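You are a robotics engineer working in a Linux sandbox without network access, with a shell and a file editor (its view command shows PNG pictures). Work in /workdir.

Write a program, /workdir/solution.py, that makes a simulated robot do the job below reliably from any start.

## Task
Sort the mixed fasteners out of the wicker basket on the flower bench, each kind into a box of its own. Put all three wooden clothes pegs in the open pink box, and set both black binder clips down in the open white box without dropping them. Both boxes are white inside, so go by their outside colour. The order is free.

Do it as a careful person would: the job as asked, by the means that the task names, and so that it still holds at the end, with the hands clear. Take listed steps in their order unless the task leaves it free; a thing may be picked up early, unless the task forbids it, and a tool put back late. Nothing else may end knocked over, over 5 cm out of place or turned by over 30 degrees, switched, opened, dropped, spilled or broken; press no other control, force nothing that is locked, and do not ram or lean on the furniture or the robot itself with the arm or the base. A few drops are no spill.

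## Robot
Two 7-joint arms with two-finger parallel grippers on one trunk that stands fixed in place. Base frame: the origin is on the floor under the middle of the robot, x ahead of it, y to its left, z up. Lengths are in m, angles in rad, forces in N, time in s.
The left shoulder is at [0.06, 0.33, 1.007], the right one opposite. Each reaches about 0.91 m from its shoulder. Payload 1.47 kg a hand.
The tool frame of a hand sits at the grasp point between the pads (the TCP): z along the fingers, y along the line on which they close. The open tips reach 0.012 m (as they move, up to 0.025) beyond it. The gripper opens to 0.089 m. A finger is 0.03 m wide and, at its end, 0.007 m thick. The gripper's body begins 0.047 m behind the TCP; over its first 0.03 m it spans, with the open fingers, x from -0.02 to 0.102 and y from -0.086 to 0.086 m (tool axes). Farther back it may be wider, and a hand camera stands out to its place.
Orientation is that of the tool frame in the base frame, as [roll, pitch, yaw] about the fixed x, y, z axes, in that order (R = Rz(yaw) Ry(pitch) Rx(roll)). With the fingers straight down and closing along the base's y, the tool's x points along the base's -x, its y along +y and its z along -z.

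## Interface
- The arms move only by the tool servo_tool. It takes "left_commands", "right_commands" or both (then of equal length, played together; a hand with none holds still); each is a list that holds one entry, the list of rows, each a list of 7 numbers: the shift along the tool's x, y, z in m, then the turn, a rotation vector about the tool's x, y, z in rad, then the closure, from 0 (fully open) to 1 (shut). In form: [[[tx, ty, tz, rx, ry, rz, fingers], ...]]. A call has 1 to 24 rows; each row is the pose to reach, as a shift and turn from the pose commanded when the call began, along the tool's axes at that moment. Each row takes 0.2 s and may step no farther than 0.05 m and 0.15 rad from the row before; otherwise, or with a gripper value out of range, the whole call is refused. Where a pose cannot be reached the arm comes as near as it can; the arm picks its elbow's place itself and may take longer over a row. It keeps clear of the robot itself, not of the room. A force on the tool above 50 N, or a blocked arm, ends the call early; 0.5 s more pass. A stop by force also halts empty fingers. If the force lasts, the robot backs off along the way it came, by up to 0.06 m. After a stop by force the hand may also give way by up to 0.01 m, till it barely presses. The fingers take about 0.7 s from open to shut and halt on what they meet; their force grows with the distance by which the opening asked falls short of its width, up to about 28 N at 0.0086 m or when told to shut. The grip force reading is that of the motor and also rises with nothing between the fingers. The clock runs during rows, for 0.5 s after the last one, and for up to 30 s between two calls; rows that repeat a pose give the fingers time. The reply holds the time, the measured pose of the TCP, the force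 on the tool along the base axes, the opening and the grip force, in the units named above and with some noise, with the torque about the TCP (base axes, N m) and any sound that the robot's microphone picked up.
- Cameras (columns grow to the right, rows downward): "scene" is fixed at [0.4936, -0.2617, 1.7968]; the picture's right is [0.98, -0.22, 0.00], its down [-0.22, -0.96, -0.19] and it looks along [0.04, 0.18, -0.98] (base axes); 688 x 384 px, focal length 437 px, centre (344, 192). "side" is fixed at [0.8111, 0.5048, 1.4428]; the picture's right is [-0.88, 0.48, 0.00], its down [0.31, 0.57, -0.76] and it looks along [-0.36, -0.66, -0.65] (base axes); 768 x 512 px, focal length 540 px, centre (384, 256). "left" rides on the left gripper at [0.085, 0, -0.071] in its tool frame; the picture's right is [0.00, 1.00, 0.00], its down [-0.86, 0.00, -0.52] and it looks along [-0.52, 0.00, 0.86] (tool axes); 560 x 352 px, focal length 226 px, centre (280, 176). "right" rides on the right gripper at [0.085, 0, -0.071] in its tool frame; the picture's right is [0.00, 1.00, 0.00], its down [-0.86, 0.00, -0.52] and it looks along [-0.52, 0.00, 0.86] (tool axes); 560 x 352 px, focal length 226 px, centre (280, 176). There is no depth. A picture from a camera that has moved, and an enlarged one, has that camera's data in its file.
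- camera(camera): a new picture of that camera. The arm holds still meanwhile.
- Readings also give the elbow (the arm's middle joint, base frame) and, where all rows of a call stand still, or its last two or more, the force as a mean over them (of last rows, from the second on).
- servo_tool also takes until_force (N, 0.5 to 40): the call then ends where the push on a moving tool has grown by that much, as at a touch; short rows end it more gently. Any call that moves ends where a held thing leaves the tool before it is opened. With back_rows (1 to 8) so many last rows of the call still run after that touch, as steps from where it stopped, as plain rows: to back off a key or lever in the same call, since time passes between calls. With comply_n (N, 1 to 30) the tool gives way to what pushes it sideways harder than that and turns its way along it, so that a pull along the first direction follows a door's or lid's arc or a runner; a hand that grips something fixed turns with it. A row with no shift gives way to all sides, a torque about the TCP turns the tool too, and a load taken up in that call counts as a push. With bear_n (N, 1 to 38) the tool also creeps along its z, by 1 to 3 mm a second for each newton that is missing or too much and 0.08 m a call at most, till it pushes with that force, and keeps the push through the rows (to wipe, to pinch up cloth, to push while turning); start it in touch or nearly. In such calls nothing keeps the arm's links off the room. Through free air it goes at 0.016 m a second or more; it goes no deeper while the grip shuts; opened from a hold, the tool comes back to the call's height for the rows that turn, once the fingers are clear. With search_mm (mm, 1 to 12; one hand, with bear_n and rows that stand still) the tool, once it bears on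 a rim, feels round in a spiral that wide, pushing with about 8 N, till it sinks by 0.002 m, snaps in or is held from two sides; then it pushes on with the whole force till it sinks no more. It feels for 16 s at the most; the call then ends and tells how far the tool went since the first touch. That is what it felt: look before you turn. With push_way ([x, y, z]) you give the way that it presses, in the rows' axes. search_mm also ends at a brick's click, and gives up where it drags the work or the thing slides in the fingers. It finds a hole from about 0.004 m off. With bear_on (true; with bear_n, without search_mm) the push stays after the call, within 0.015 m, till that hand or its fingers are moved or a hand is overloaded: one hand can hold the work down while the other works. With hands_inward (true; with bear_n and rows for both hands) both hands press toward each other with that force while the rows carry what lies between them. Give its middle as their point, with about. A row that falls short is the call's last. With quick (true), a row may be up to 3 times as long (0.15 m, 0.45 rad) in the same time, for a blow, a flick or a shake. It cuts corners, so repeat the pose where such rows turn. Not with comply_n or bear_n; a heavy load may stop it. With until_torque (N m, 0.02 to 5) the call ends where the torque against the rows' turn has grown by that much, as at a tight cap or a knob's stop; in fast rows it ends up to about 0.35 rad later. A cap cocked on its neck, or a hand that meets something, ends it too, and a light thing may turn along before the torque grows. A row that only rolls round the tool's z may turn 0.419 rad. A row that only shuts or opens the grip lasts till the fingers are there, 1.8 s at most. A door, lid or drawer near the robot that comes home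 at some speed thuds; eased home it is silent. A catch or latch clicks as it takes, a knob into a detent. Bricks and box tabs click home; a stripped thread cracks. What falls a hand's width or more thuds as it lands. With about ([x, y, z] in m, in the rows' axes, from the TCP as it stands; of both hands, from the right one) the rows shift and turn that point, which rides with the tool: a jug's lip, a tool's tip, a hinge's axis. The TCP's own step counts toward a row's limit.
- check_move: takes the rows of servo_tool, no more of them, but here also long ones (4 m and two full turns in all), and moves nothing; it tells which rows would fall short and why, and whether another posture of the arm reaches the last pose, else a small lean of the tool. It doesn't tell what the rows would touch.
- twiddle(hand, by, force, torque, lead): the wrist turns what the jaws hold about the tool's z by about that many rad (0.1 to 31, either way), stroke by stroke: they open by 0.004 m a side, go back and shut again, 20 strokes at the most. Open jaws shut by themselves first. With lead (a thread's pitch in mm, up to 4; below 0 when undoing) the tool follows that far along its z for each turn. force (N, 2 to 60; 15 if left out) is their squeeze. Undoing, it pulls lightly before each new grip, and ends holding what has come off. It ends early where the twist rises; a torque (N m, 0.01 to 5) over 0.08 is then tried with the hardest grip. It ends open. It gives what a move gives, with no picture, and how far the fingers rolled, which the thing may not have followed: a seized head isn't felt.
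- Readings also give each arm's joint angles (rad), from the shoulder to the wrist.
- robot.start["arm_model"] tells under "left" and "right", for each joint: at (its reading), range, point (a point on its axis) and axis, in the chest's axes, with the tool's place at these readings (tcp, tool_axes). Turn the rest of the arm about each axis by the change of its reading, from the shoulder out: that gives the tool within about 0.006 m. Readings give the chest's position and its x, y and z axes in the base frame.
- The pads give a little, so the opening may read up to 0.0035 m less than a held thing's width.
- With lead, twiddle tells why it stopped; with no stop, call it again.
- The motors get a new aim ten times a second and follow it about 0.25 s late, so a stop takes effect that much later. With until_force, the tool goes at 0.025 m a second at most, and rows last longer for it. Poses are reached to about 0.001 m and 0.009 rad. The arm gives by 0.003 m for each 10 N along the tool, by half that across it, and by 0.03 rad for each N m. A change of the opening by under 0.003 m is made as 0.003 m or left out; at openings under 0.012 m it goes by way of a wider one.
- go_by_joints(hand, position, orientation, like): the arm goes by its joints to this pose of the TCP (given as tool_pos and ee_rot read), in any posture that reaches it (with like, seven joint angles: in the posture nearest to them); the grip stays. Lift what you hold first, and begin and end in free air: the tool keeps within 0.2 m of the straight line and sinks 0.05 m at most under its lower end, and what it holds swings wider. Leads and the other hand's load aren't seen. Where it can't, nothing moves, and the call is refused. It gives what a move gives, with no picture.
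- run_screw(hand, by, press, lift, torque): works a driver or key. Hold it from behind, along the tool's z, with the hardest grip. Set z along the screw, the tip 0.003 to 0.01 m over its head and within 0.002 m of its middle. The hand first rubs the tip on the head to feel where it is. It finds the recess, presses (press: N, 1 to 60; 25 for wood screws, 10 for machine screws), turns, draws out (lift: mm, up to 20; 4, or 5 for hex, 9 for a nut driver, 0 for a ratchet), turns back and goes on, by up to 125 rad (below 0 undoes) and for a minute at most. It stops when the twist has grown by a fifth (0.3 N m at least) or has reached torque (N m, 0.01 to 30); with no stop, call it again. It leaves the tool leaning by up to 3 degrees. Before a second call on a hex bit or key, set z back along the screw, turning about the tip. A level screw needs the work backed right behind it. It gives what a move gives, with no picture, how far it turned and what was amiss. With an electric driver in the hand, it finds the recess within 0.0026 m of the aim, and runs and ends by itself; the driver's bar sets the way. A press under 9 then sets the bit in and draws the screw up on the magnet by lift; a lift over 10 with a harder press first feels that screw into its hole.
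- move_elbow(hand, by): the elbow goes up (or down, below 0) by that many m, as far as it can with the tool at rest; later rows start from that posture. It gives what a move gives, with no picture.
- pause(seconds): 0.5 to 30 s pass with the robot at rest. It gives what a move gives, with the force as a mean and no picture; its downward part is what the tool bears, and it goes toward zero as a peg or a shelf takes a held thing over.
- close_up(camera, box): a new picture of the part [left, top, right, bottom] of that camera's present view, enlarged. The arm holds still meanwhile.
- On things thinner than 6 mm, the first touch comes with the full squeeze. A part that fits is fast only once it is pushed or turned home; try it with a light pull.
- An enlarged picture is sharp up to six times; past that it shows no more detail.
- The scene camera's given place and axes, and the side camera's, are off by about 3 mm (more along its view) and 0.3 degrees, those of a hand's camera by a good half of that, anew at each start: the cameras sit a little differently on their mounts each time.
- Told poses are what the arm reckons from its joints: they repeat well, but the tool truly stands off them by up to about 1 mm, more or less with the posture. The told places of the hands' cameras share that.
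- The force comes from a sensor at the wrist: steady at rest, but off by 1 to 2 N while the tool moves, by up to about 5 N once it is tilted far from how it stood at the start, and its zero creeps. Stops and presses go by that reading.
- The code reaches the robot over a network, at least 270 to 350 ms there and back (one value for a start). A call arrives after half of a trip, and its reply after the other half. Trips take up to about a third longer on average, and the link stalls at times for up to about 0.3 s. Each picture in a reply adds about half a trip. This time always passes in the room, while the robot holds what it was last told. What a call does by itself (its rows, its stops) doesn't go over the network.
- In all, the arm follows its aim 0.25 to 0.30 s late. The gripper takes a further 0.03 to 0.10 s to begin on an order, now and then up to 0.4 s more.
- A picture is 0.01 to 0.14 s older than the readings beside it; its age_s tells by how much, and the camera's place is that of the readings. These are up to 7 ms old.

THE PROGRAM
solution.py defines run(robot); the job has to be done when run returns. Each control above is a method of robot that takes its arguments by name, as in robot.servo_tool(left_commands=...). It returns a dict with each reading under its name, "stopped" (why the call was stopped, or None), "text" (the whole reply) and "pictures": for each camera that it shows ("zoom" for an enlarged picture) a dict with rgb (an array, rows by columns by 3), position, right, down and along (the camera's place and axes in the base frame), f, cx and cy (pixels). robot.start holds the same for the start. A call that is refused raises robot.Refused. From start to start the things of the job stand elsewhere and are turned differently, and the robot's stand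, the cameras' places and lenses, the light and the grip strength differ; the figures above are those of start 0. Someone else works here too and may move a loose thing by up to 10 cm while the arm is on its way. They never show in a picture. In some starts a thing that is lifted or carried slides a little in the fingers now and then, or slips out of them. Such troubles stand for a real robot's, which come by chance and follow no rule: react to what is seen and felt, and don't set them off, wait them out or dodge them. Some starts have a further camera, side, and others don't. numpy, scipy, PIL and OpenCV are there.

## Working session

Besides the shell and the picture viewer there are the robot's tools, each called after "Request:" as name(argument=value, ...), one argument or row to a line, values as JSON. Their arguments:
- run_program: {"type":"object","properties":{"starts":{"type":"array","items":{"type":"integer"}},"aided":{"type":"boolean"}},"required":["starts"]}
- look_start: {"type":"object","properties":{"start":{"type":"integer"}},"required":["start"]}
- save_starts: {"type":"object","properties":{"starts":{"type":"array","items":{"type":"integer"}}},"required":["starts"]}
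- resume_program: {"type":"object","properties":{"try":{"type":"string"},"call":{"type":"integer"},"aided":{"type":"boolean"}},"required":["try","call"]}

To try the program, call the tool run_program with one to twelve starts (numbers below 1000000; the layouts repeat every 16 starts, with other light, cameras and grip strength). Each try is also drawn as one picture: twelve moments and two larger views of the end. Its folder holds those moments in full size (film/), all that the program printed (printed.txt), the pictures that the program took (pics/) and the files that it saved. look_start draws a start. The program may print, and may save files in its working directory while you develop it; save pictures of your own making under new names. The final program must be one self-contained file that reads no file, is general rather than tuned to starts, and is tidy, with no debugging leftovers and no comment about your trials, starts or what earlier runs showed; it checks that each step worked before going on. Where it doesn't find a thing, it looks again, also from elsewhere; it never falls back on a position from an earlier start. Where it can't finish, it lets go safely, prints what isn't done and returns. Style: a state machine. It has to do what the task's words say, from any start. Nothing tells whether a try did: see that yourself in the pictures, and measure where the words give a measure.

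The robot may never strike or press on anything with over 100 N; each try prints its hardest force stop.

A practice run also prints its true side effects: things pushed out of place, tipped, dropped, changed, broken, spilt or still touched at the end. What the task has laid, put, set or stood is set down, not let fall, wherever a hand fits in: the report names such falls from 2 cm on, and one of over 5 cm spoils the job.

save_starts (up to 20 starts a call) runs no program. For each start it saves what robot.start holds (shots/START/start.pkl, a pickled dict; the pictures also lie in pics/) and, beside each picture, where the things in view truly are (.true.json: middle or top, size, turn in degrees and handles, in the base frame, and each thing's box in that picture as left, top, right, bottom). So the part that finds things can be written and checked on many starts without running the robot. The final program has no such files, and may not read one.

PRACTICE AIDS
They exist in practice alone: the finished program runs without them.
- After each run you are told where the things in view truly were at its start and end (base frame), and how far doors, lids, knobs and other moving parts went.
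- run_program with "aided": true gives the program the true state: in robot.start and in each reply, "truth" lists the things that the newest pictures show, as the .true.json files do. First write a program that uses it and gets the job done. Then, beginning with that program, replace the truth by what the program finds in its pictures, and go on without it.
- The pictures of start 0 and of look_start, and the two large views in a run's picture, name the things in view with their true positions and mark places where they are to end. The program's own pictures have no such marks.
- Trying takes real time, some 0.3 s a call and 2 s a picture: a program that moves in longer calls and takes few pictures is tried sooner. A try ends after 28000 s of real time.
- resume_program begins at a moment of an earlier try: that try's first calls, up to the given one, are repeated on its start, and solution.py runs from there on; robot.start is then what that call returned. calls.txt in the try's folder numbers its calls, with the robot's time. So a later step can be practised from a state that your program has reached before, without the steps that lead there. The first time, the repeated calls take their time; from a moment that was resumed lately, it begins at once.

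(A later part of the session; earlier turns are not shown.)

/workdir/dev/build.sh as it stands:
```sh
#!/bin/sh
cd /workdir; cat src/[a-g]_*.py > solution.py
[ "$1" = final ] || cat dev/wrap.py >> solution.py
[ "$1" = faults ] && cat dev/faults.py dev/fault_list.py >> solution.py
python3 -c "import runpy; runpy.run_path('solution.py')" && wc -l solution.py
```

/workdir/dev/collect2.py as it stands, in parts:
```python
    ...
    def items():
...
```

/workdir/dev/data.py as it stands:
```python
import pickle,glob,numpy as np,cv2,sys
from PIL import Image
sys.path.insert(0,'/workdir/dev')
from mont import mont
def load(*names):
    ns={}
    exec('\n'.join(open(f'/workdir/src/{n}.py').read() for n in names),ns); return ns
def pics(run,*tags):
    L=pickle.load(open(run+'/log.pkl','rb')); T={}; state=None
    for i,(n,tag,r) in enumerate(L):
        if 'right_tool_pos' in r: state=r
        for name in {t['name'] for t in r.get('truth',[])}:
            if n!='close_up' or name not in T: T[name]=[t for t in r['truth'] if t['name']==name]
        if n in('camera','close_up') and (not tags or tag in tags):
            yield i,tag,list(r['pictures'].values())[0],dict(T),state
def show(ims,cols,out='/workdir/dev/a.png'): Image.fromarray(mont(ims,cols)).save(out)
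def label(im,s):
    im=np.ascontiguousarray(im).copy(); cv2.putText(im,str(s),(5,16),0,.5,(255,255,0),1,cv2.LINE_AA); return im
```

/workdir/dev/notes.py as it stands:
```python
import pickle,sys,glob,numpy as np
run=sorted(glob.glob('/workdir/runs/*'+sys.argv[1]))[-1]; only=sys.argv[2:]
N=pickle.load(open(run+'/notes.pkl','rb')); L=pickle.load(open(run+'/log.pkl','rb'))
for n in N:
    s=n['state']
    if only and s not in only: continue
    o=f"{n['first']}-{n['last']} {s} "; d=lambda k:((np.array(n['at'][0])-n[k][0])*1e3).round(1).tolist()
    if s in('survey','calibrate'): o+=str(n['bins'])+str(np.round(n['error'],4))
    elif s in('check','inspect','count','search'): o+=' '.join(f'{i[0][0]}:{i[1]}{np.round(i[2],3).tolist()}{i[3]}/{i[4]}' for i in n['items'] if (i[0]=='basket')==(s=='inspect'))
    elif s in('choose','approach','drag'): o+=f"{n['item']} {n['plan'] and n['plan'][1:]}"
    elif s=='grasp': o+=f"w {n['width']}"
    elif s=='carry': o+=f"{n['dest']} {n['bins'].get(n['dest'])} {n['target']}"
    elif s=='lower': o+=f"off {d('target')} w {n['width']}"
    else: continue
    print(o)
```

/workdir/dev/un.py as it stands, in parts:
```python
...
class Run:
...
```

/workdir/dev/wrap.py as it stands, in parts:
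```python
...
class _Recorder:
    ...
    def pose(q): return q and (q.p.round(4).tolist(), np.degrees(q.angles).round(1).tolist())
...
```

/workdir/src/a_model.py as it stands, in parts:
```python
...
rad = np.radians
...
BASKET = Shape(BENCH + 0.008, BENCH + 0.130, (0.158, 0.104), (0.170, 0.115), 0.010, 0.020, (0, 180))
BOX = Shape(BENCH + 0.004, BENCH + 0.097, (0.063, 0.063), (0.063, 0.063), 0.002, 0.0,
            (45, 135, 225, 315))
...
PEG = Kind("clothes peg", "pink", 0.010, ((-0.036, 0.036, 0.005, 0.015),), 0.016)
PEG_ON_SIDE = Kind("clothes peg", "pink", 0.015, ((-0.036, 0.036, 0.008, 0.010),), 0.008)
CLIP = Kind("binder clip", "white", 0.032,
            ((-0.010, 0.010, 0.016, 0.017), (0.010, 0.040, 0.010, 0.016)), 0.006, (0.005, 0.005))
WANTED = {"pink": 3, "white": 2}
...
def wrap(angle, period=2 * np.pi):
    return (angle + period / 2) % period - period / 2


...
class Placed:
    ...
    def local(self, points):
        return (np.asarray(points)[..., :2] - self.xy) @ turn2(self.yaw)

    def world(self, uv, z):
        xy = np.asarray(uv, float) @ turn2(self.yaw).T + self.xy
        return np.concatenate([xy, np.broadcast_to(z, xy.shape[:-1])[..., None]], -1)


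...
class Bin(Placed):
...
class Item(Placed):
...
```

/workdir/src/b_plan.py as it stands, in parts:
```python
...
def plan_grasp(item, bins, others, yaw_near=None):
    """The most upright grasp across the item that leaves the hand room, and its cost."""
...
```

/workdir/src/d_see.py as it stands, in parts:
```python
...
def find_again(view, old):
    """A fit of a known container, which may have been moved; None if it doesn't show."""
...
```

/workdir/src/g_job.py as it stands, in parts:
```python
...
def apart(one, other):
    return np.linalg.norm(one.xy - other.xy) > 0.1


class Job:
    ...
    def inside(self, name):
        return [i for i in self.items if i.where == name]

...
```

Request:
run_program(
  starts=[210,211,212,213,214,215],
  aided=true,
)

```text
start 210: the program ran to its end; ended at 359 s after 132 calls; force stops 0; side effects: none; picture: runs/022_start210/film.png
truly, at the start (base frame, m): clothes peg middle [0.525, 0.08, 0.751], turned -90.0 degrees; gift box middle [0.626, -0.262, 0.788], turned -94.0 degrees; clothes peg middle [0.585, 0.01, 0.751], turned -90.0 degrees; clothes peg middle [0.55, 0.16, 0.751], turned -90.0 degrees; binder clip middle [0.58, 0.095, 0.751], turned -90.0 degrees; gift box middle [0.449, -0.423, 0.788], turned 0.0 degrees; binder clip middle [0.53, 0.01, 0.751], turned -90.0 degrees; wicker basket middle [0.53, 0.1, 0.805], turned -90.0 degrees; clothes peg jaw middle [0.525, 0.075, 0.76], turned to -0.0 degrees (shut 0.0, open 17.0); clothes peg jaw middle [0.55, 0.155, 0.76], turned to -0.0 degrees (shut 0.0, open 17.0); binder clip jaw middle [0.58, 0.09, 0.761], turned to -0.0 degrees (shut 0.0, open 28.0); binder clip jaw middle [0.53, 0.005, 0.761], turned to -0.0 degrees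 (shut 0.0, open 28.0); clothes peg jaw middle [0.585, 0.005, 0.76], turned to -0.0 degrees (shut 0.0, open 17.0)
truly, at the end (base frame, m): clothes peg middle [0.614, -0.234, 0.747], turned -140.0 degrees; gift box middle [0.626, -0.262, 0.788], turned -93.0 degrees; clothes peg middle [0.642, -0.247, 0.747], turned -139.0 degrees; clothes peg middle [0.652, -0.276, 0.747], turned -138.0 degrees; binder clip middle [0.435, -0.441, 0.747], turned 46.0 degrees; gift box middle [0.449, -0.423, 0.788], turned 0.0 degrees; binder clip middle [0.482, -0.392, 0.747], turned -135.0 degrees; binder clip jaw middle [0.438, -0.438, 0.757], turned to -0.0 degrees (shut 0.0, open 28.0); binder clip jaw middle [0.478, -0.396, 0.757], turned to -0.0 degrees (shut 0.0, open 28.0); clothes peg jaw middle [0.61, -0.237, 0.756], turned to -0.0 degrees (shut 0.0, open 17.0); clothes peg jaw middle [0.649, -0.279, 0.756], turned to -0.0 degrees (shut 0.0, open 17.0); clothes peg jaw middle [0.639, -0.25, 0.756], turned to -0.0 degrees (shut 0.0, open 17.0)
truly, parts that move: clothes peg jaw turns from 0 (shut) to 17 (open) degrees: -0 at the start, -0 to -0 on the way, -0 at the end; clothes peg jaw turns from 0 (shut) to 17 (open) degrees: -0 at the start, -0 to -0 on the way, -0 at the end; binder clip jaw turns from 0 (shut) to 28 (open) degrees: -0 at the start, -0 to -0 on the way, -0 at the end; binder clip jaw turns from 0 (shut) to 28 (open) degrees: -0 at the start, -0 to -0 on the way, -0 at the end; clothes peg jaw turns from 0 (shut) to 17 (open) degrees: -0 at the start, -0 to -0 on the way, -0 at the end; binder clip jaw turns from 0 (shut) to 28 (open) degrees: -0 at the start, -0 to -0 on the way, -0 at the end; clothes peg jaw turns from 0 (shut) to 17 (open) degrees: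 -0 at the start, -0 to -0 on the way, -0 at the end; tool drawer slides from 0 (shut) to 300 (open) mm: 0 at the start, 0 to 0 on the way, 0 at the end
fault 210 ('shift', 'C', (-0.1, -0.075))
Done: three pegs are in the pink box and two clips in the white one.
su grP+ grP+ grC+ grP+ grC+ co

start 211: the program ran to its end; ended at 1544 s after 520 calls; force stops 0; side effects: none; picture: runs/022_start211/film.png
truly, at the start (base frame, m): clothes peg middle [0.575, 0.03, 0.751], turned -90.0 degrees; gift box middle [0.57, -0.436, 0.788], turned -20.0 degrees; clothes peg middle [0.635, -0.04, 0.751], turned -90.0 degrees; clothes peg middle [0.6, 0.11, 0.751], turned -90.0 degrees; binder clip middle [0.63, 0.045, 0.751], turned -90.0 degrees; gift box middle [0.52, -0.25, 0.788], turned -90.0 degrees; binder clip middle [0.58, -0.04, 0.751], turned -90.0 degrees; wicker basket middle [0.58, 0.05, 0.805], turned -90.0 degrees; clothes peg jaw middle [0.575, 0.025, 0.76], turned to -0.0 degrees (shut 0.0, open 17.0); clothes peg jaw middle [0.6, 0.105, 0.76], turned to -0.0 degrees (shut 0.0, open 17.0); binder clip jaw middle [0.58, -0.045, 0.761], turned to -0.0 degrees (shut 0.0, open 28.0); binder clip jaw middle [0.63, 0.04, 0.761], turned to -0.0 degrees (shut 0.0, open 28.0); clothes peg jaw middle [0.635, -0.045, 0.76], turned to -0.0 degrees (shut 0.0, open 17.0)
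truly, at the end (base frame, m): clothes peg middle [0.565, -0.244, 0.754], turned -74.0 degrees; gift box middle [0.57, -0.436, 0.788], turned -20.0 degrees; clothes peg middle [0.567, -0.201, 0.759], turned -124.0 degrees; clothes peg middle [0.547, -0.184, 0.747], turned -136.0 degrees; binder clip middle [0.497, -0.223, 0.747], turned -22.0 degrees; gift box middle [0.526, -0.212, 0.788], turned -98.0 degrees; binder clip middle [0.577, -0.184, 0.747], turned -112.0 degrees; binder clip jaw middle [0.502, -0.225, 0.757], turned to -0.0 degrees (shut 0.0, open 28.0); clothes peg jaw middle [0.567, -0.25, 0.762], turned to -0.0 degrees (shut 0.0, open 17.0); clothes peg jaw middle [0.557, -0.2, 0.759], turned to -0.0 degrees (shut 0.0, open 17.0); clothes peg jaw middle [0.544, -0.187, 0.756], turned to -0.0 degrees (shut 0.0, open 17.0); binder clip jaw middle [0.576, -0.188, 0.757], turned to -0.0 degrees (shut 0.0, open 28.0); wicker basket middle [0.58, 0.05, 0.805], turned -90.0 degrees
truly, parts that move: clothes peg jaw turns from 0 (shut) to 17 (open) degrees: -0 at the start, -0 to -0 on the way, -0 at the end; clothes peg jaw turns from 0 (shut) to 17 (open) degrees: -0 at the start, -0 to -0 on the way, -0 at the end; binder clip jaw turns from 0 (shut) to 28 (open) degrees: -0 at the start, -0 to -0 on the way, -0 at the end; binder clip jaw turns from 0 (shut) to 28 (open) degrees: -0 at the start, -0 to -0 on the way, -0 at the end; clothes peg jaw turns from 0 (shut) to 17 (open) degrees: -0 at the start, -0 to -0 on the way, -0 at the end; binder clip jaw turns from 0 (shut) to 28 (open) degrees: -0 at the start, -0 to -0 on the way, -0 at the end; tool drawer slides from 0 (shut) to 300 (open) mm: 0 at the start, 0 to 0 on the way, 0 at the end;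 ribbon drawer slides from 0 (shut) to 300 (open) mm: 0 at the start, 0 to 0 on the way, 0 at the end
fault 211 ('shift', 'P', (0.04, 0.15))
Done: three pegs are in the pink box and two clips in the white one.
su grP+ grP+ grP grP+ grC lo+ grP+ grC lo lo+ grC lo lo+ grC lo lo+ grC+ drC drP grP lo+ drP drC grP+ drP drC drP drP drP drP drP drC drC drC drC drP drV drC

start 212: the program ran to its end; ended at 421 s after 163 calls; force stops 0; side effects: none; picture: runs/022_start212/film.png
truly, at the start (base frame, m): clothes peg middle [0.525, 0.08, 0.751], turned -90.0 degrees; gift box middle [0.63, -0.2, 0.788], turned -90.0 degrees; clothes peg middle [0.585, 0.01, 0.751], turned -90.0 degrees; clothes peg middle [0.55, 0.16, 0.751], turned -90.0 degrees; binder clip middle [0.58, 0.095, 0.751], turned -90.0 degrees; gift box middle [0.456, -0.31, 0.788], turned 129.0 degrees; binder clip middle [0.53, 0.01, 0.751], turned -90.0 degrees; wicker basket middle [0.53, 0.1, 0.805], turned -90.0 degrees; binder clip jaw middle [0.53, 0.006, 0.761], turned to -0.0 degrees (shut 0.0, open 28.0); clothes peg jaw middle [0.525, 0.076, 0.76], turned to -0.0 degrees (shut 0.0, open 17.0); clothes peg jaw middle [0.55, 0.156, 0.76], turned to -0.0 degrees (shut 0.0, open 17.0); binder clip jaw middle [0.58, 0.091, 0.761], turned to -0.0 degrees (shut 0.0, open 28.0); clothes peg jaw middle [0.585, 0.006, 0.76], turned to -0.0 degrees (shut 0.0, open 17.0)
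truly, at the end (base frame, m): clothes peg middle [0.659, -0.213, 0.747], turned -133.0 degrees; gift box middle [0.63, -0.2, 0.788], turned -90.0 degrees; clothes peg middle [0.643, -0.184, 0.747], turned -135.0 degrees; clothes peg middle [0.617, -0.173, 0.747], turned -136.0 degrees; binder clip middle [0.461, -0.264, 0.747], turned -96.0 degrees; gift box middle [0.456, -0.31, 0.788], turned 129.0 degrees; binder clip middle [0.451, -0.33, 0.757], turned -4.0 degrees; binder clip jaw middle [0.46, -0.268, 0.757], turned to -0.0 degrees (shut 0.0, open 28.0); binder clip jaw middle [0.452, -0.33, 0.747], turned to -0.0 degrees (shut 0.0, open 28.0); clothes peg jaw middle [0.614, -0.176, 0.756], turned to -0.0 degrees (shut 0.0, open 17.0); clothes peg jaw middle [0.64, -0.187, 0.756], turned to -0.0 degrees (shut 0.0, open 17.0); clothes peg jaw middle [0.656, -0.216, 0.756], turned to -0.0 degrees (shut 0.0, open 17.0)
truly, parts that move: binder clip jaw turns from 0 (shut) to 28 (open) degrees: -0 at the start, -0 to -0 on the way, -0 at the end; clothes peg jaw turns from 0 (shut) to 17 (open) degrees: -0 at the start, -0 to -0 on the way, -0 at the end; clothes peg jaw turns from 0 (shut) to 17 (open) degrees: -0 at the start, -0 to -0 on the way, -0 at the end; binder clip jaw turns from 0 (shut) to 28 (open) degrees: -0 at the start, -0 to -0 on the way, -0 at the end; clothes peg jaw turns from 0 (shut) to 17 (open) degrees: -0 at the start, -0 to -0 on the way, -0 at the end; binder clip jaw turns from 0 (shut) to 28 (open) degrees: -0 at the start, -0 to -0 on the way, -0 at the end; clothes peg jaw turns from 0 (shut) to 17 (open) degrees: -0 at the start, -0 to -0 on the way, -0 at the end; tool drawer slides from 0 (shut) to 300 (open) mm: 0 at the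 start, 0 to 0 on the way, 0 at the end
fault 212 ('drop', 'C', 'runner', 0.04, 30, 0.85)
The binder clip slipped out.
Done: three pegs are in the pink box and two clips in the white one.
su grP+ grP+ grC grP+ grC+ co se grC+ co

start 213: the program ran to its end; ended at 451 s after 177 calls; force stops 0; side effects: none; picture: runs/022_start213/film.png
truly, at the start (base frame, m): clothes peg middle [0.525, 0.13, 0.751], turned -90.0 degrees; gift box middle [0.618, -0.17, 0.788], turned -83.0 degrees; clothes peg middle [0.585, 0.06, 0.751], turned -90.0 degrees; clothes peg middle [0.55, 0.21, 0.751], turned -90.0 degrees; binder clip middle [0.58, 0.145, 0.751], turned -90.0 degrees; gift box middle [0.437, -0.194, 0.788], turned 106.0 degrees; binder clip middle [0.53, 0.06, 0.751], turned -90.0 degrees; wicker basket middle [0.53, 0.15, 0.805], turned -90.0 degrees; clothes peg jaw middle [0.55, 0.206, 0.76], turned to -0.0 degrees (shut 0.0, open 17.0); clothes peg jaw middle [0.525, 0.126, 0.76], turned to -0.0 degrees (shut 0.0, open 17.0); binder clip jaw middle [0.58, 0.141, 0.761], turned to -0.0 degrees (shut 0.0, open 28.0); binder clip jaw middle [0.53, 0.056, 0.761], turned to -0.0 degrees (shut 0.0, open 28.0); clothes peg jaw middle [0.585, 0.056, 0.76], turned to -0.0 degrees (shut 0.0, open 17.0)
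truly, at the end (base frame, m): clothes peg middle [0.622, -0.167, 0.756], turned 52.0 degrees; gift box middle [0.618, -0.17, 0.788], turned -83.0 degrees; clothes peg middle [0.644, -0.176, 0.747], turned -126.0 degrees; clothes peg middle [0.602, -0.143, 0.747], turned -130.0 degrees; binder clip middle [0.429, -0.214, 0.747], turned 61.0 degrees; gift box middle [0.437, -0.194, 0.788], turned 106.0 degrees; binder clip middle [0.46, -0.155, 0.747], turned -120.0 degrees; binder clip jaw middle [0.431, -0.21, 0.757], turned to -0.0 degrees (shut 0.0, open 28.0); binder clip jaw middle [0.458, -0.159, 0.757], turned to -0.0 degrees (shut 0.0, open 28.0); clothes peg jaw middle [0.6, -0.147, 0.756], turned to -0.0 degrees (shut 0.0, open 17.0); clothes peg jaw middle [0.624, -0.165, 0.747], turned to -0.0 degrees (shut 0.0, open 17.0); clothes peg jaw middle [0.642, -0.179, 0.756], turned to -0.0 degrees (shut 0.0, open 17.0)
truly, parts that move: clothes peg jaw turns from 0 (shut) to 17 (open) degrees: -0 at the start, -0 to -0 on the way, -0 at the end; clothes peg jaw turns from 0 (shut) to 17 (open) degrees: -0 at the start, -0 to -0 on the way, -0 at the end; binder clip jaw turns from 0 (shut) to 28 (open) degrees: -0 at the start, -0 to -0 on the way, -0 at the end; binder clip jaw turns from 0 (shut) to 28 (open) degrees: -0 at the start, -0 to -0 on the way, -0 at the end; clothes peg jaw turns from 0 (shut) to 17 (open) degrees: -0 at the start, -0 to -0 on the way, -0 at the end; binder clip jaw turns from 0 (shut) to 28 (open) degrees: -0 at the start, -0 to -0 on the way, -0 at the end; clothes peg jaw turns from 0 (shut) to 17 (open) degrees: -0 at the start, -0 to -0 on the way, -0 at the end; tool drawer slides from 0 (shut) to 300 (open) mm: 0 at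 the start, 0 to 0 on the way, 0 at the end
fault 213 ('drop', 'P', 'runner', 0.03, 100, 0.85)
The clothes peg slipped out.
Done: three pegs are in the pink box and two clips in the white one.
su grP grP grP+ grC+ grP+ grC+ co se grP+ co

start 214: the program ran to its end; ended at 464 s after 183 calls; force stops 0; side effects: none; picture: runs/022_start214/film.png
truly, at the start (base frame, m): clothes peg middle [0.475, 0.08, 0.751], turned -90.0 degrees; gift box middle [0.489, -0.384, 0.788], turned -25.0 degrees; clothes peg middle [0.535, 0.01, 0.751], turned -90.0 degrees; clothes peg middle [0.5, 0.16, 0.751], turned -90.0 degrees; binder clip middle [0.53, 0.095, 0.751], turned -90.0 degrees; gift box middle [0.433, -0.163, 0.788], turned 4.0 degrees; binder clip middle [0.48, 0.01, 0.751], turned -90.0 degrees; wicker basket middle [0.48, 0.1, 0.805], turned -90.0 degrees; clothes peg jaw middle [0.5, 0.155, 0.76], turned to -0.0 degrees (shut 0.0, open 17.0); clothes peg jaw middle [0.475, 0.075, 0.76], turned to -0.0 degrees (shut 0.0, open 17.0); binder clip jaw middle [0.53, 0.09, 0.761], turned to -0.0 degrees (shut 0.0, open 28.0); binder clip jaw middle [0.48, 0.005, 0.761], turned to -0.0 degrees (shut 0.0, open 28.0); clothes peg jaw middle [0.535, 0.005, 0.76], turned to -0.0 degrees (shut 0.0, open 17.0)
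truly, at the end (base frame, m): clothes peg middle [0.508, -0.409, 0.747], turned -158.0 degrees; gift box middle [0.49, -0.385, 0.788], turned -25.0 degrees; clothes peg middle [0.507, -0.376, 0.747], turned -157.0 degrees; clothes peg middle [0.488, -0.355, 0.747], turned -161.0 degrees; binder clip middle [0.396, -0.135, 0.747], turned -41.0 degrees; gift box middle [0.433, -0.163, 0.788], turned 4.0 degrees; binder clip middle [0.453, -0.182, 0.747], turned 140.0 degrees; binder clip jaw middle [0.399, -0.138, 0.757], turned to -0.0 degrees (shut 0.0, open 28.0); binder clip jaw middle [0.449, -0.179, 0.757], turned to -0.0 degrees (shut 0.0, open 28.0); clothes peg jaw middle [0.484, -0.356, 0.756], turned to -0.0 degrees (shut 0.0, open 17.0); clothes peg jaw middle [0.503, -0.377, 0.756], turned to -0.0 degrees (shut 0.0, open 17.0); wicker basket middle [0.48, 0.1, 0.805], turned -90.0 degrees; clothes peg jaw middle [0.504, -0.41, 0.756], turned to -0.0 degrees (shut 0.0, open 17.0)
truly, parts that move: clothes peg jaw turns from 0 (shut) to 17 (open) degrees: -0 at the start, -0 to -0 on the way, -0 at the end; clothes peg jaw turns from 0 (shut) to 17 (open) degrees: -0 at the start, -0 to -0 on the way, -0 at the end; binder clip jaw turns from 0 (shut) to 28 (open) degrees: -0 at the start, -0 to -0 on the way, -0 at the end; binder clip jaw turns from 0 (shut) to 28 (open) degrees: -0 at the start, -0 to -0 on the way, -0 at the end; clothes peg jaw turns from 0 (shut) to 17 (open) degrees: -0 at the start, -0 to -0 on the way, -0 at the end; tool drawer slides from 0 (shut) to 300 (open) mm: 0 at the start, 0 to 0 on the way, 0 at the end; ribbon drawer slides from 0 (shut) to 300 (open) mm: 0 at the start, 0 to 0 on the way, 0 at the end; clothes peg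 jaw turns from 0 (shut) to 17 (open) degrees: -0 at the start, -0 to -0 on the way, -0 at the end
fault 214 ('drop', 'C', 'runner', 0.02, 100, 0.93)
The binder clip slipped out.
Done: three pegs are in the pink box and two clips in the white one.
su grP+ grP+ grC grP+ grC+ co se co se grC+ co

start 215: the program ran to its end; ended at 409 s after 152 calls; force stops 0; side effects: none; picture: runs/022_start215/film.png
truly, at the start (base frame, m): clothes peg middle [0.525, 0.03, 0.751], turned -90.0 degrees; gift box middle [0.543, -0.458, 0.788], turned -69.0 degrees; clothes peg middle [0.585, -0.04, 0.751], turned -90.0 degrees; clothes peg middle [0.55, 0.11, 0.751], turned -90.0 degrees; binder clip middle [0.58, 0.045, 0.751], turned -90.0 degrees; gift box middle [0.476, -0.235, 0.788], turned -97.0 degrees; binder clip middle [0.53, -0.04, 0.751], turned -90.0 degrees; wicker basket middle [0.53, 0.05, 0.805], turned -90.0 degrees; clothes peg jaw middle [0.525, 0.025, 0.76], turned to -0.0 degrees (shut 0.0, open 17.0); clothes peg jaw middle [0.55, 0.105, 0.76], turned to -0.0 degrees (shut 0.0, open 17.0); binder clip jaw middle [0.53, -0.045, 0.761], turned to -0.0 degrees (shut 0.0, open 28.0); binder clip jaw middle [0.58, 0.04, 0.761], turned to -0.0 degrees (shut 0.0, open 28.0)
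truly, at the end (base frame, m): clothes peg middle [0.522, -0.439, 0.747], turned -115.0 degrees; gift box middle [0.545, -0.459, 0.788], turned -69.0 degrees; clothes peg middle [0.552, -0.44, 0.747], turned -114.0 degrees; clothes peg middle [0.573, -0.459, 0.747], turned -110.0 degrees; binder clip middle [0.476, -0.265, 0.747], turned 130.0 degrees; gift box middle [0.477, -0.235, 0.788], turned -97.0 degrees; binder clip middle [0.512, -0.208, 0.747], turned -141.0 degrees; binder clip jaw middle [0.473, -0.261, 0.757], turned to -0.0 degrees (shut 0.0, open 28.0); binder clip jaw middle [0.508, -0.211, 0.757], turned to -0.0 degrees (shut 0.0, open 28.0); clothes peg jaw middle [0.52, -0.443, 0.756], turned to -0.0 degrees (shut 0.0, open 17.0); clothes peg jaw middle [0.55, -0.444, 0.756], turned to -0.0 degrees (shut 0.0, open 17.0); clothes peg jaw middle [0.571, -0.463, 0.756], turned to -0.0 degrees (shut 0.0, open 17.0); wicker basket middle [0.53, 0.05, 0.805], turned -90.0 degrees
truly, parts that move: clothes peg jaw turns from 0 (shut) to 17 (open) degrees: -0 at the start, -0 to -0 on the way, -0 at the end; clothes peg jaw turns from 0 (shut) to 17 (open) degrees: -0 at the start, -0 to -0 on the way, -0 at the end; binder clip jaw turns from 0 (shut) to 28 (open) degrees: -0 at the start, -0 to -0 on the way, -0 at the end; binder clip jaw turns from 0 (shut) to 28 (open) degrees: -0 at the start, -0 to -0 on the way, -0 at the end; clothes peg jaw turns from 0 (shut) to 17 (open) degrees: -0 at the start, -0 to -0 on the way, -0 at the end; tool drawer slides from 0 (shut) to 300 (open) mm: 0 at the start, 0 to 0 on the way, 0 at the end; ribbon drawer slides from 0 (shut) to 300 (open) mm: 0 at the start, 0 to 0 on the way, 0 at the end; clothes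 peg jaw turns from 0 (shut) to 17 (open) degrees: -0 at the start, -0 to -0 on the way, -0 at the end
fault 215 ('late', 'C', (0.03, 0.0))
Done: three pegs are in the pink box and two clips in the white one.
su grP grP+ grP+ grC lo+ grP+ grC+ co
```

```bash
cd /workdir && grep -n "def refit" -A 12 src/g_job.py && grep -n "put_back" src/g_job.py && cd dev && python3 notes.py 022_start211 2>/dev/null | head -14 | cut -c1-200; python3 notes.py 022_start213 2>/dev/null | sed -n 1,22p | cut -c1-200; python3 notes.py 022_start214 count search 2>/dev/null | cut -c1-260
```

```text
97:    def refit(self, name, view):
98-        """Find a container again; its contents move with it. Gives the fit, or None."""
99-        old = self.bins[name]
100-        fit = find_again(view, old)
101-        if fit:
102-            turn = wrap(fit.bin.yaw - old.yaw, np.pi / 2 if old.shape is BOX else np.pi)
103-            new = self.bins[name] = replace(fit.bin, yaw=old.yaw + turn)
104-            for item in self.inside(name):
105-                item.xy, item.yaw = new.world(old.local(item.xy), 0.0)[:2], item.yaw + turn
106-        return fit
107-
108-    def stand_over(self, name, aside=(0.0, 0.0), higher=0.0):
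109-        """Bring the camera to where it sees a container's whole rim."""
179:    def put_back(self):
330:        return State.FINISH if name == "basket" else self.put_back()
354:            return self.put_back()
2-4 survey {'basket': ([0.581, 0.0509], 90.0), 'white': ([0.52, -0.2515], -0.2), 'pink': ([0.5705, -0.4365], 70.4)}[0. 0. 0.]
5-9 calibrate {'basket': ([0.581, 0.0509], 90.0), 'white': ([0.5191, -0.25], 0.0), 'pink': ([0.5705, -0.4365], 70.4)}[-0.0023  0.0003  0.0036]
10-9 check 
10-12 inspect b:P[0.634, -0.04]90/0.95 b:C[0.628, 0.03]87/0.93 b:C[0.579, -0.053]90/0.91 b:P[0.574, 0.028]90/0.9 b:P[0.599, 0.108]90/0.89
13-12 choose ('basket', 'P', [0.5993, 0.1085], 90, 0.89) ([90.2, 15.0, 0.0], np.float64(0.022))
13-15 approach ('basket', 'P', [0.5993, 0.1095], 90, 0.92) ([90.2, 15.0, 0.0], np.float64(0.022))
16-20 grasp w 0.0097
21-20 carry basket ([0.5794, 0.0496], 89.9) None
21-25 carry basket ([0.5797, 0.0501], 90.0) ([0.5517, 0.1003, 0.7771], [90.0, 15.0, 0.0])
26-27 lower off [-0.4, 0.1, 0.6] w 0.0097
30-34 check 
35-37 inspect b:P[0.634, -0.04]90/0.94 b:P[0.574, 0.03]90/0.93 b:C[0.628, 0.03]87/0.91 b:P[0.552, 0.104]90/0.91 b:C[0.58, -0.053]90/0.89
38-37 choose ('basket', 'P', [0.5515, 0.1037], 90, 0.91) ([89.9, 15.0, 0.0], np.float64(0.022))
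38-40 approach ('basket', 'P', [0.5515, 0.1037], 90, 0.96) ([89.9, 15.0, 0.0], np.float64(0.022))
2-6 survey {'basket': ([0.5268, 0.1481], 89.8), 'white': ([0.4337, -0.1932], 15.8), 'pink': ([0.6121, -0.1698], 6.6)}[0. 0. 0.]
7-11 calibrate {'basket': ([0.5268, 0.1481], 89.8), 'white': ([0.4376, -0.1975], 15.8), 'pink': ([0.6121, -0.1698], 6.6)}[0.0027 0.0006 0.0003]
12-11 check 
12-14 inspect b:C[0.579, 0.129]87/0.93 b:P[0.584, 0.059]90/0.92 b:C[0.53, 0.046]90/0.91 b:P[0.525, 0.128]90/0.91 b:P[0.55, 0.208]90/0.86
15-14 choose ('basket', 'P', [0.5254, 0.1278], 90, 0.91) ([89.9, 15.0, 0.0], np.float64(0.022))
15-17 approach ('basket', 'P', [0.5254, 0.1288], 90, 0.92) ([89.9, 15.0, 0.0], np.float64(0.022))
18-22 grasp w 0.0
23-22 check 
23-25 inspect b:C[0.579, 0.13]87/0.94 b:P[0.511, 0.2]97/0.92 b:C[0.53, 0.046]90/0.89 b:P[0.584, 0.059]89/0.88 b:P[0.549, 0.207]89/0.84
26-25 choose ('basket', 'P', [0.5109, 0.1998], 97, 0.92) ([96.6, 15.0, 0.0], np.float64(0.022))
26-28 approach ('basket', 'P', [0.5108, 0.2008], 97, 0.94) ([96.6, 15.0, 0.0], np.float64(0.022))
29-33 grasp w 0.0097
34-38 carry pink ([0.6121, -0.1698], 6.6) None
39-44 check 
45-47 inspect b:C[0.579, 0.129]87/0.93 b:P[0.585, 0.059]89/0.9 b:C[0.53, 0.046]90/0.9 b:P[0.55, 0.208]90/0.88
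48-47 choose ('basket', 'P', [0.5497, 0.2079], 90, 0.88) ([89.9, 15.0, 0.0], np.float64(0.022))
48-50 approach ('basket', 'P', [0.5507, 0.2089], 90, 0.92) ([89.9, 15.0, -3.0], np.float64(0.022))
51-55 grasp w 0.0097
56-58 carry pink ([0.6186, -0.17], 6.6) ([0.6066, -0.1507, 0.7777], [51.6, 10.0, 14.0])
59-61 lower off [-0.5, 0.5, -3.1] w 0.0097
64-66 check p:P[0.602, -0.144]50/0.87
67-69 inspect b:C[0.579, 0.13]87/0.94 b:P[0.584, 0.059]89/0.9 b:C[0.53, 0.046]90/0.89
125-130 count p:P[0.505, -0.376]-157/0.9 p:P[0.486, -0.356]-160/0.89 p:P[0.506, -0.409]-158/0.87 w:C[0.405, -0.146]136/0.6
131-139 search p:P[0.505, -0.376]-157/0.9 p:P[0.486, -0.356]-160/0.89 p:P[0.506, -0.409]-158/0.87 w:C[0.405, -0.146]136/0.6 b:C[0.599, -0.204]34/0.43
146-151 count p:P[0.505, -0.376]-157/0.94 p:P[0.486, -0.356]-160/0.91 p:P[0.506, -0.409]-158/0.89 w:C[0.404, -0.146]136/0.58
152-154 search p:P[0.505, -0.376]-157/0.94 p:P[0.486, -0.356]-160/0.91 p:P[0.506, -0.409]-158/0.89 w:C[0.404, -0.146]136/0.58 b:C[0.598, -0.204]34/0.39
177-182 count p:P[0.505, -0.376]-157/0.93 p:P[0.487, -0.356]-160/0.92 p:P[0.506, -0.409]-158/0.91 w:C[0.439, -0.172]-40/0.86 w:C[0.404, -0.146]136/0.6
```

```bash
cd /workdir && python3 - <<'E'
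p='src/g_job.py'; s=open(p).read()
s=s.replace("""        fit = find_again(view, old)
        if fit:
            turn = wrap(fit.bin.yaw - old.yaw, np.pi / 2 if old.shape is BOX else np.pi)
            new = self.bins[name] = replace(fit.bin, yaw=old.yaw + turn)
            for item in self.inside(name):
                item.xy, item.yaw = new.world(old.local(item.xy), 0.0)[:2], item.yaw + turn
        return fit
""","""        fit = find_again(view, old)
        if not fit or not all(b is old or apart(fit.bin, b) for b in self.bins.values()):
            return None
        turn = wrap(fit.bin.yaw - old.yaw, np.pi / 2 if old.shape is BOX else np.pi)
        new = self.bins[name] = replace(fit.bin, yaw=old.yaw + turn)
        for item in self.inside(name):
            item.xy, item.yaw = new.world(old.local(item.xy), 0.0)[:2], item.yaw + turn
        return fit
""")
open(p,'w').write(s)
E
cat > dev/fault_list.py <<'E'
FAULTS = {211: ("shift", "P", (0.04, 0.15)), 216: ("drop", "C", "pink", (0.0, 0.0), 45, 0.88), 217: ("drop", "P", "white", (0.0, 0.0), 0, 0.88)}
E
dev/build.sh faults
```

```text
1471 solution.py
```

Request:
run_program(
  starts=[211,216,217],
  aided=true,
)

```text
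start 211: the program ran to its end; ended at 435 s after 164 calls; force stops 0; side effects: none; picture: runs/023_start211/film.png
truly, at the start (base frame, m): clothes peg middle [0.575, 0.03, 0.751], turned -90.0 degrees; gift box middle [0.57, -0.436, 0.788], turned -20.0 degrees; clothes peg middle [0.635, -0.04, 0.751], turned -90.0 degrees; clothes peg middle [0.6, 0.11, 0.751], turned -90.0 degrees; binder clip middle [0.63, 0.045, 0.751], turned -90.0 degrees; gift box middle [0.52, -0.25, 0.788], turned -90.0 degrees; binder clip middle [0.58, -0.04, 0.751], turned -90.0 degrees; wicker basket middle [0.58, 0.05, 0.805], turned -90.0 degrees; clothes peg jaw middle [0.575, 0.025, 0.76], turned to -0.0 degrees (shut 0.0, open 17.0); clothes peg jaw middle [0.6, 0.105, 0.76], turned to -0.0 degrees (shut 0.0, open 17.0); binder clip jaw middle [0.58, -0.045, 0.761], turned to -0.0 degrees (shut 0.0, open 28.0); binder clip jaw middle [0.63, 0.04, 0.761], turned to -0.0 degrees (shut 0.0, open 28.0); clothes peg jaw middle [0.635, -0.045, 0.76], turned to -0.0 degrees (shut 0.0, open 17.0)
truly, at the end (base frame, m): clothes peg middle [0.567, -0.407, 0.747], turned -155.0 degrees; gift box middle [0.571, -0.437, 0.788], turned -19.0 degrees; clothes peg middle [0.587, -0.423, 0.747], turned -149.0 degrees; clothes peg middle [0.591, -0.46, 0.747], turned -153.0 degrees; binder clip middle [0.505, -0.269, 0.747], turned 45.0 degrees; gift box middle [0.52, -0.25, 0.788], turned -90.0 degrees; binder clip middle [0.55, -0.22, 0.747], turned -136.0 degrees; binder clip jaw middle [0.508, -0.266, 0.757], turned to -0.0 degrees (shut 0.0, open 28.0); binder clip jaw middle [0.546, -0.223, 0.757], turned to -0.0 degrees (shut 0.0, open 28.0); clothes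 peg jaw middle [0.564, -0.408, 0.756], turned to -0.0 degrees (shut 0.0, open 17.0); clothes peg jaw middle [0.583, -0.425, 0.756], turned to -0.0 degrees (shut 0.0, open 17.0); clothes peg jaw middle [0.588, -0.462, 0.756], turned to -0.0 degrees (shut 0.0, open 17.0); wicker basket middle [0.58, 0.05, 0.805], turned -90.0 degrees
truly, parts that move: clothes peg jaw turns from 0 (shut) to 17 (open) degrees: -0 at the start, -0 to -0 on the way, -0 at the end; clothes peg jaw turns from 0 (shut) to 17 (open) degrees: -0 at the start, -0 to -0 on the way, -0 at the end; binder clip jaw turns from 0 (shut) to 28 (open) degrees: -0 at the start, -0 to -0 on the way, -0 at the end; binder clip jaw turns from 0 (shut) to 28 (open) degrees: -0 at the start, -0 to -0 on the way, -0 at the end; clothes peg jaw turns from 0 (shut) to 17 (open) degrees: -0 at the start, -0 to -0 on the way, -0 at the end; binder clip jaw turns from 0 (shut) to 28 (open) degrees: -0 at the start, -0 to -0 on the way, -0 at the end; tool drawer slides from 0 (shut) to 300 (open) mm: 0 at the start, 0 to 0 on the way, 0 at the end; ribbon drawer slides from 0 (shut) to 300 (open) mm: 0 at the start, 0 to 0 on the way, 0 at the end
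fault 211 ('shift', 'P', (0.04, 0.15))
Done: three pegs are in the pink box and two clips in the white one.
su grP+ su grP+ grP+ grC+ grP+ grC+ co

start 216: the program ran to its end; ended at 994 s after 366 calls; force stops 0; side effects: none; picture: runs/023_start216/film.png
truly, at the start (base frame, m): clothes peg middle [0.475, 0.08, 0.751], turned -90.0 degrees; gift box middle [0.525, -0.389, 0.788], turned -81.0 degrees; clothes peg middle [0.535, 0.01, 0.751], turned -90.0 degrees; clothes peg middle [0.5, 0.16, 0.751], turned -90.0 degrees; binder clip middle [0.53, 0.095, 0.751], turned -90.0 degrees; gift box middle [0.499, -0.173, 0.788], turned 167.0 degrees; binder clip middle [0.48, 0.01, 0.751], turned -90.0 degrees; wicker basket middle [0.48, 0.1, 0.805], turned -90.0 degrees; clothes peg jaw middle [0.475, 0.076, 0.76], turned to -0.0 degrees (shut 0.0, open 17.0); clothes peg jaw middle [0.5, 0.156, 0.76], turned to -0.0 degrees (shut 0.0, open 17.0); binder clip jaw middle [0.48, 0.006, 0.761], turned to -0.0 degrees (shut 0.0, open 28.0); binder clip jaw middle [0.53, 0.091, 0.761], turned to -0.0 degrees (shut 0.0, open 28.0); clothes peg jaw middle [0.535, 0.006, 0.76], turned to -0.0 degrees (shut 0.0, open 17.0)
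truly, at the end (base frame, m): clothes peg middle [0.536, -0.434, 0.752], turned 161.0 degrees; gift box middle [0.525, -0.394, 0.788], turned -82.0 degrees; clothes peg middle [0.494, -0.43, 0.747], turned 58.0 degrees; clothes peg middle [0.508, -0.369, 0.747], turned -129.0 degrees; binder clip middle [0.538, -0.148, 0.747], turned -149.0 degrees; gift box middle [0.499, -0.173, 0.788], turned 167.0 degrees; binder clip middle [0.533, -0.377, 0.747], turned -135.0 degrees; clothes peg jaw middle [0.506, -0.372, 0.756], turned to -0.0 degrees (shut 0.0, open 17.0); binder clip jaw middle [0.53, -0.38, 0.757], turned to -0.0 degrees (shut 0.0, open 28.0); clothes peg jaw middle [0.534, -0.432, 0.762], turned to -0.0 degrees (shut 0.0, open 17.0); clothes peg jaw middle [0.496, -0.427, 0.756], turned to -0.0 degrees (shut 0.0, open 17.0); binder clip jaw middle [0.534, -0.15, 0.757], turned to -0.0 degrees (shut 0.0, open 28.0); gold wrapping sheet middle [0.737, -0.373, 0.747], its own corners [[0.649, -0.301, 0.75], [0.665, -0.462, 0.74], [0.824, -0.448, 0.74], [0.81, -0.284, 0.74]], 100% lying open; small grey offcut middle [0.79, -0.443, 0.747], its own corners [[0.767, -0.378, 0.754], [0.772, -0.446, 0.745], [0.812, -0.554, 0.741], [0.81, -0.393, 0.753]], 100% lying open
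truly, parts that move: clothes peg jaw turns from 0 (shut) to 17 (open) degrees: -0 at the start, -0 to -0 on the way, -0 at the end; clothes peg jaw turns from 0 (shut) to 17 (open) degrees: -0 at the start, -0 to -0 on the way, -0 at the end; binder clip jaw turns from 0 (shut) to 28 (open) degrees: -0 at the start, -0 to -0 on the way, -0 at the end; binder clip jaw turns from 0 (shut) to 28 (open) degrees: -0 at the start, -0 to -0 on the way, -0 at the end; clothes peg jaw turns from 0 (shut) to 17 (open) degrees: -0 at the start, -0 to -0 on the way, -0 at the end; tool drawer slides from 0 (shut) to 300 (open) mm: 0 at the start, 0 to 0 on the way, 0 at the end; ribbon drawer slides from 0 (shut) to 300 (open) mm: 0 at the start, 0 to 0 on the way, 0 at the end; clothes peg jaw turns from 0 (shut) to 17 (open) degrees: -0 at the start, -0 to -0 on the way, -0 at the end
fault 216 ('drop', 'C', 'pink', (0.0, 0.0), 45, 0.88)
The binder clip slipped out.
Not done: 1 binder clip(s) not seen in the white box.
su grP+ grP grC grP+ grC+ grP+ drC drC drC drC drC drC drC drC drC drC drC co se

start 217: the program ran to its end; ended at 723 s after 264 calls; force stops 0; side effects: none; picture: runs/023_start217/film.png
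truly, at the start (base frame, m): clothes peg middle [0.525, 0.03, 0.751], turned -90.0 degrees; gift box middle [0.63, -0.25, 0.788], turned -90.0 degrees; clothes peg middle [0.585, -0.04, 0.751], turned -90.0 degrees; clothes peg middle [0.55, 0.11, 0.751], turned -90.0 degrees; binder clip middle [0.58, 0.045, 0.751], turned -90.0 degrees; gift box middle [0.451, -0.336, 0.788], turned -3.0 degrees; binder clip middle [0.53, -0.04, 0.751], turned -90.0 degrees; binder clip jaw middle [0.53, -0.045, 0.761], turned to -0.0 degrees (shut 0.0, open 28.0); wicker basket middle [0.53, 0.05, 0.805], turned -90.0 degrees; clothes peg jaw middle [0.585, -0.045, 0.76], turned to -0.0 degrees (shut 0.0, open 17.0); clothes peg jaw middle [0.525, 0.025, 0.76], turned to -0.0 degrees (shut 0.0, open 17.0); clothes peg jaw middle [0.55, 0.105, 0.76], turned to -0.0 degrees (shut 0.0, open 17.0); binder clip jaw middle [0.58, 0.04, 0.761], turned to -0.0 degrees (shut 0.0, open 28.0)
truly, at the end (base frame, m): clothes peg middle [0.618, -0.224, 0.747], turned -136.0 degrees; gift box middle [0.63, -0.25, 0.788], turned -90.0 degrees; clothes peg middle [0.654, -0.259, 0.747], turned -130.0 degrees; clothes peg middle [0.466, -0.333, 0.749], turned -169.0 degrees; binder clip middle [0.456, -0.31, 0.747], turned 171.0 degrees; gift box middle [0.455, -0.349, 0.788], turned -3.0 degrees; binder clip middle [0.414, -0.37, 0.747], turned 53.0 degrees; clothes peg jaw middle [0.615, -0.227, 0.756], turned to -0.0 degrees (shut 0.0, open 17.0); clothes peg jaw middle [0.651, -0.262, 0.756], turned to -0.0 degrees (shut 0.0, open 17.0); binder clip jaw middle [0.452, -0.309, 0.757], turned to -0.0 degrees (shut 0.0, open 28.0); clothes peg jaw middle [0.464, -0.342, 0.749], turned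 to -0.0 degrees (shut 0.0, open 17.0); black paper offcut middle [0.807, -0.247, 0.744], its own corners [[0.733, -0.19, 0.756], [0.75, -0.305, 0.751], [0.875, -0.329, 0.741], [0.869, -0.165, 0.74]], 100% lying open; binder clip jaw middle [0.417, -0.367, 0.757], turned to -0.0 degrees (shut 0.0, open 28.0); wicker basket middle [0.53, 0.05, 0.805], turned -90.0 degrees; short maroon offcut middle [0.836, -0.259, 0.742], its own corners [[0.795, -0.231, 0.742], [0.78, -0.306, 0.748], [0.891, -0.334, 0.741], [0.878, -0.165, 0.74]], 100% lying open; gold wrapping sheet middle [0.787, -0.423, 0.747], its own corners [[0.699, -0.351, 0.75], [0.715, -0.512, 0.74], [0.874, -0.498, 0.74], [0.86, -0.334, 0.74]], 100% lying open
truly, parts that move: binder clip jaw turns from 0 (shut) to 28 (open) degrees: -0 at the start, -0 to -0 on the way, -0 at the end; clothes peg jaw turns from 0 (shut) to 17 (open) degrees: -0 at the start, -0 to -0 on the way, -0 at the end; clothes peg jaw turns from 0 (shut) to 17 (open) degrees: -0 at the start, -0 to -0 on the way, -0 at the end; clothes peg jaw turns from 0 (shut) to 17 (open) degrees: -0 at the start, -0 to -0 on the way, -0 at the end; binder clip jaw turns from 0 (shut) to 28 (open) degrees: -0 at the start, -0 to -0 on the way, -0 at the end; binder clip jaw turns from 0 (shut) to 28 (open) degrees: -0 at the start, -0 to -0 on the way, -0 at the end; tool drawer slides from 0 (shut) to 300 (open) mm: 0 at the start, 0 to 0 on the way, 0 at the end; clothes peg jaw turns from 0 (shut) to 17 (open) degrees: -0 at the start, -0 to -0 on the way, -0 at the end
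fault 217 ('drop', 'P', 'white', (0.0, 0.0), 0, 0.88)
The clothes peg slipped out.
Not done: 1 clothes peg(s) not seen in the pink box.
su grP grP+ grC+ grP+ grC lo+ drP drV drV drV drV co se
```

```bash
cd /workdir/runs && for d in *; do f=$d/printed.txt; [ -f $f ] || continue; grep -q "^fault" $f && continue; n=$(grep -c -i -E "slipped|left the" $f); [ $n -gt 0 ] && echo "$d: $(grep -i -E 'slipped|left the' $f | cut -c1-140 | tr '\n' '|')"; done; ls | wc -l; grep -l "left the tool" */calls.txt 2>/dev/null; head -5 013_start50/calls.txt | cut -c1-200; cd ../dev; python3 notes.py 013_start50 2>/dev/null | sed -n 17,34p | cut -c1-200
```

```text
006_start18:    [128] STOP stopped in row 3 (right hand): the held thing left the tool; the commanded pose is now the measured one [0.5674, 0.0779, 0.826|
013_start50: The binder clip slipped out.|
82
1 2.2 s servo_tool
2 8.0 s servo_tool
3 10.2 s servo_tool
4 10.6 s camera
5 17.3 s servo_tool
51-53 check p:P[0.655, -0.278]-138/0.88 p:P[0.617, -0.235]-138/0.86
54-56 inspect b:P[0.585, 0.009]90/0.92 b:C[0.579, 0.079]87/0.8 b:C[0.531, -0.004]90/0.77
57-56 choose ('basket', 'C', [0.5311, -0.0038], 90, 0.77) ([90.0, 0.0, 0.0], np.float64(0.044))
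57-59 approach ('basket', 'C', [0.531, -0.0044], 90, 0.72) ([89.9, 0.0, 0.0], np.float64(0.044))
60-64 grasp w 0.032
65-69 carry white ([0.45, -0.424], 0.4) ([0.4644, -0.4094, 0.772], [45.4, 20.0, 0.0])
70-72 lower off [0.2, 0.4, 0.4] w 0.032
75-77 check p:P[0.655, -0.278]-138/0.88 p:P[0.617, -0.235]-138/0.86 w:C[0.47, -0.406]46/0.72 w:C[0.506, -0.366]-131/0.43
78-80 inspect b:P[0.585, 0.009]89/0.92 b:C[0.58, 0.079]87/0.81
81-80 choose ('basket', 'P', [0.5853, 0.0091], 89, 0.92) ([88.6, 5.0, -12.0], np.float64(0.022))
81-83 approach ('basket', 'P', [0.5863, 0.0091], 89, 0.91) ([88.6, 5.0, -12.0], np.float64(0.022))
84-88 grasp w 0.0104
89-93 carry pink ([0.6269, -0.2627], 86.4) ([0.6366, -0.2541, 0.7804], [41.4, 15.0, 0.0])
94-96 lower off [0.2, 0.0, 0.7] w 0.0104
99-101 check w:C[0.47, -0.406]46/0.72 w:C[0.506, -0.366]-131/0.43 p:P[0.638, -0.248]-136/0.9 p:P[0.655, -0.278]-138/0.88 p:P[0.617, -0.236]-139/0.87
102-104 inspect b:C[0.579, 0.079]87/0.84
105-104 choose ('basket', 'C', [0.5793, 0.0792], 87, 0.84) ([86.6, 15.0, -9.0], np.float64(0.041))
105-107 approach ('basket', 'C', [0.5794, 0.0812], 87, 0.7) ([86.6, 15.0, -9.0], np.float64(0.041))
```

```bash
cd /workdir/dev && cat > t_wrong.py <<'E'
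from un import *
K={'C':CLIP,'P':PEG,'V':PEG_ON_SIDE}
for name in sys.argv[1:]:
    r=Run(name); last=None
    for n in r.N:
        if n['state']!='choose': continue
        bins={k:Bin(np.array(v[0]),rad(v[1]),BASKET if k=='basket' else BOX) for k,v in n['bins'].items()}
        its=[Item(np.array(i[2]),rad(i[3]),K[i[1]],bins[i[0]].shape.floor,i[0]) for i in n['items']]
        for it in its:
            if it.where in WANTED and it.where!=it.kind.box:
                o=[j for j in its if j is not it]
                g,c=plan_grasp(it,bins.values(),o); g2,c2=plan_grasp(it,bins.values(),[])
                b=bins[it.where]; print(name,n['first'],it.kind.name,(b.local(it.xy)*1e3).round(),round(np.degrees(wrap(it.yaw-b.yaw,np.pi/2))),'n',len([j for j in o if j.where==it.where]),'cost',round(c,1),'alone',round(c2,1),g2 and np.degrees(g2.pose.angles).round())
E
python3 t_wrong.py 023_start216 023_start217 | uniq -f2 | head -14
```

```text
023_start216 70 binder clip [ 7. 10.] 35 n 1 cost inf alone inf None
023_start216 93 binder clip [ 8. 10.] 37 n 2 cost inf alone inf None
023_start216 138 binder clip [ 7. 10.] 34 n 2 cost inf alone inf None
023_start216 153 binder clip [7. 9.] 35 n 3 cost inf alone inf None
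023_start216 168 binder clip [7. 8.] 36 n 3 cost inf alone inf None
023_start216 183 binder clip [7. 9.] 37 n 2 cost inf alone inf None
023_start216 198 binder clip [-3.  3.] 36 n 2 cost inf alone inf None
023_start216 213 binder clip [-3.  1.] 38 n 3 cost inf alone inf None
023_start216 228 binder clip [-3.  0.] 38 n 2 cost inf alone inf None
023_start216 243 binder clip [17. -3.] 37 n 2 cost inf alone inf None
023_start216 258 binder clip [16. -3.] 38 n 2 cost inf alone inf None
023_start216 273 binder clip [-2. -1.] 35 n 3 cost inf alone inf None
023_start216 288 binder clip [17.  1.] 36 n 3 cost inf alone inf None
023_start216 303 binder clip [-3.  5.] 37 n 3 cost inf alone inf None
```

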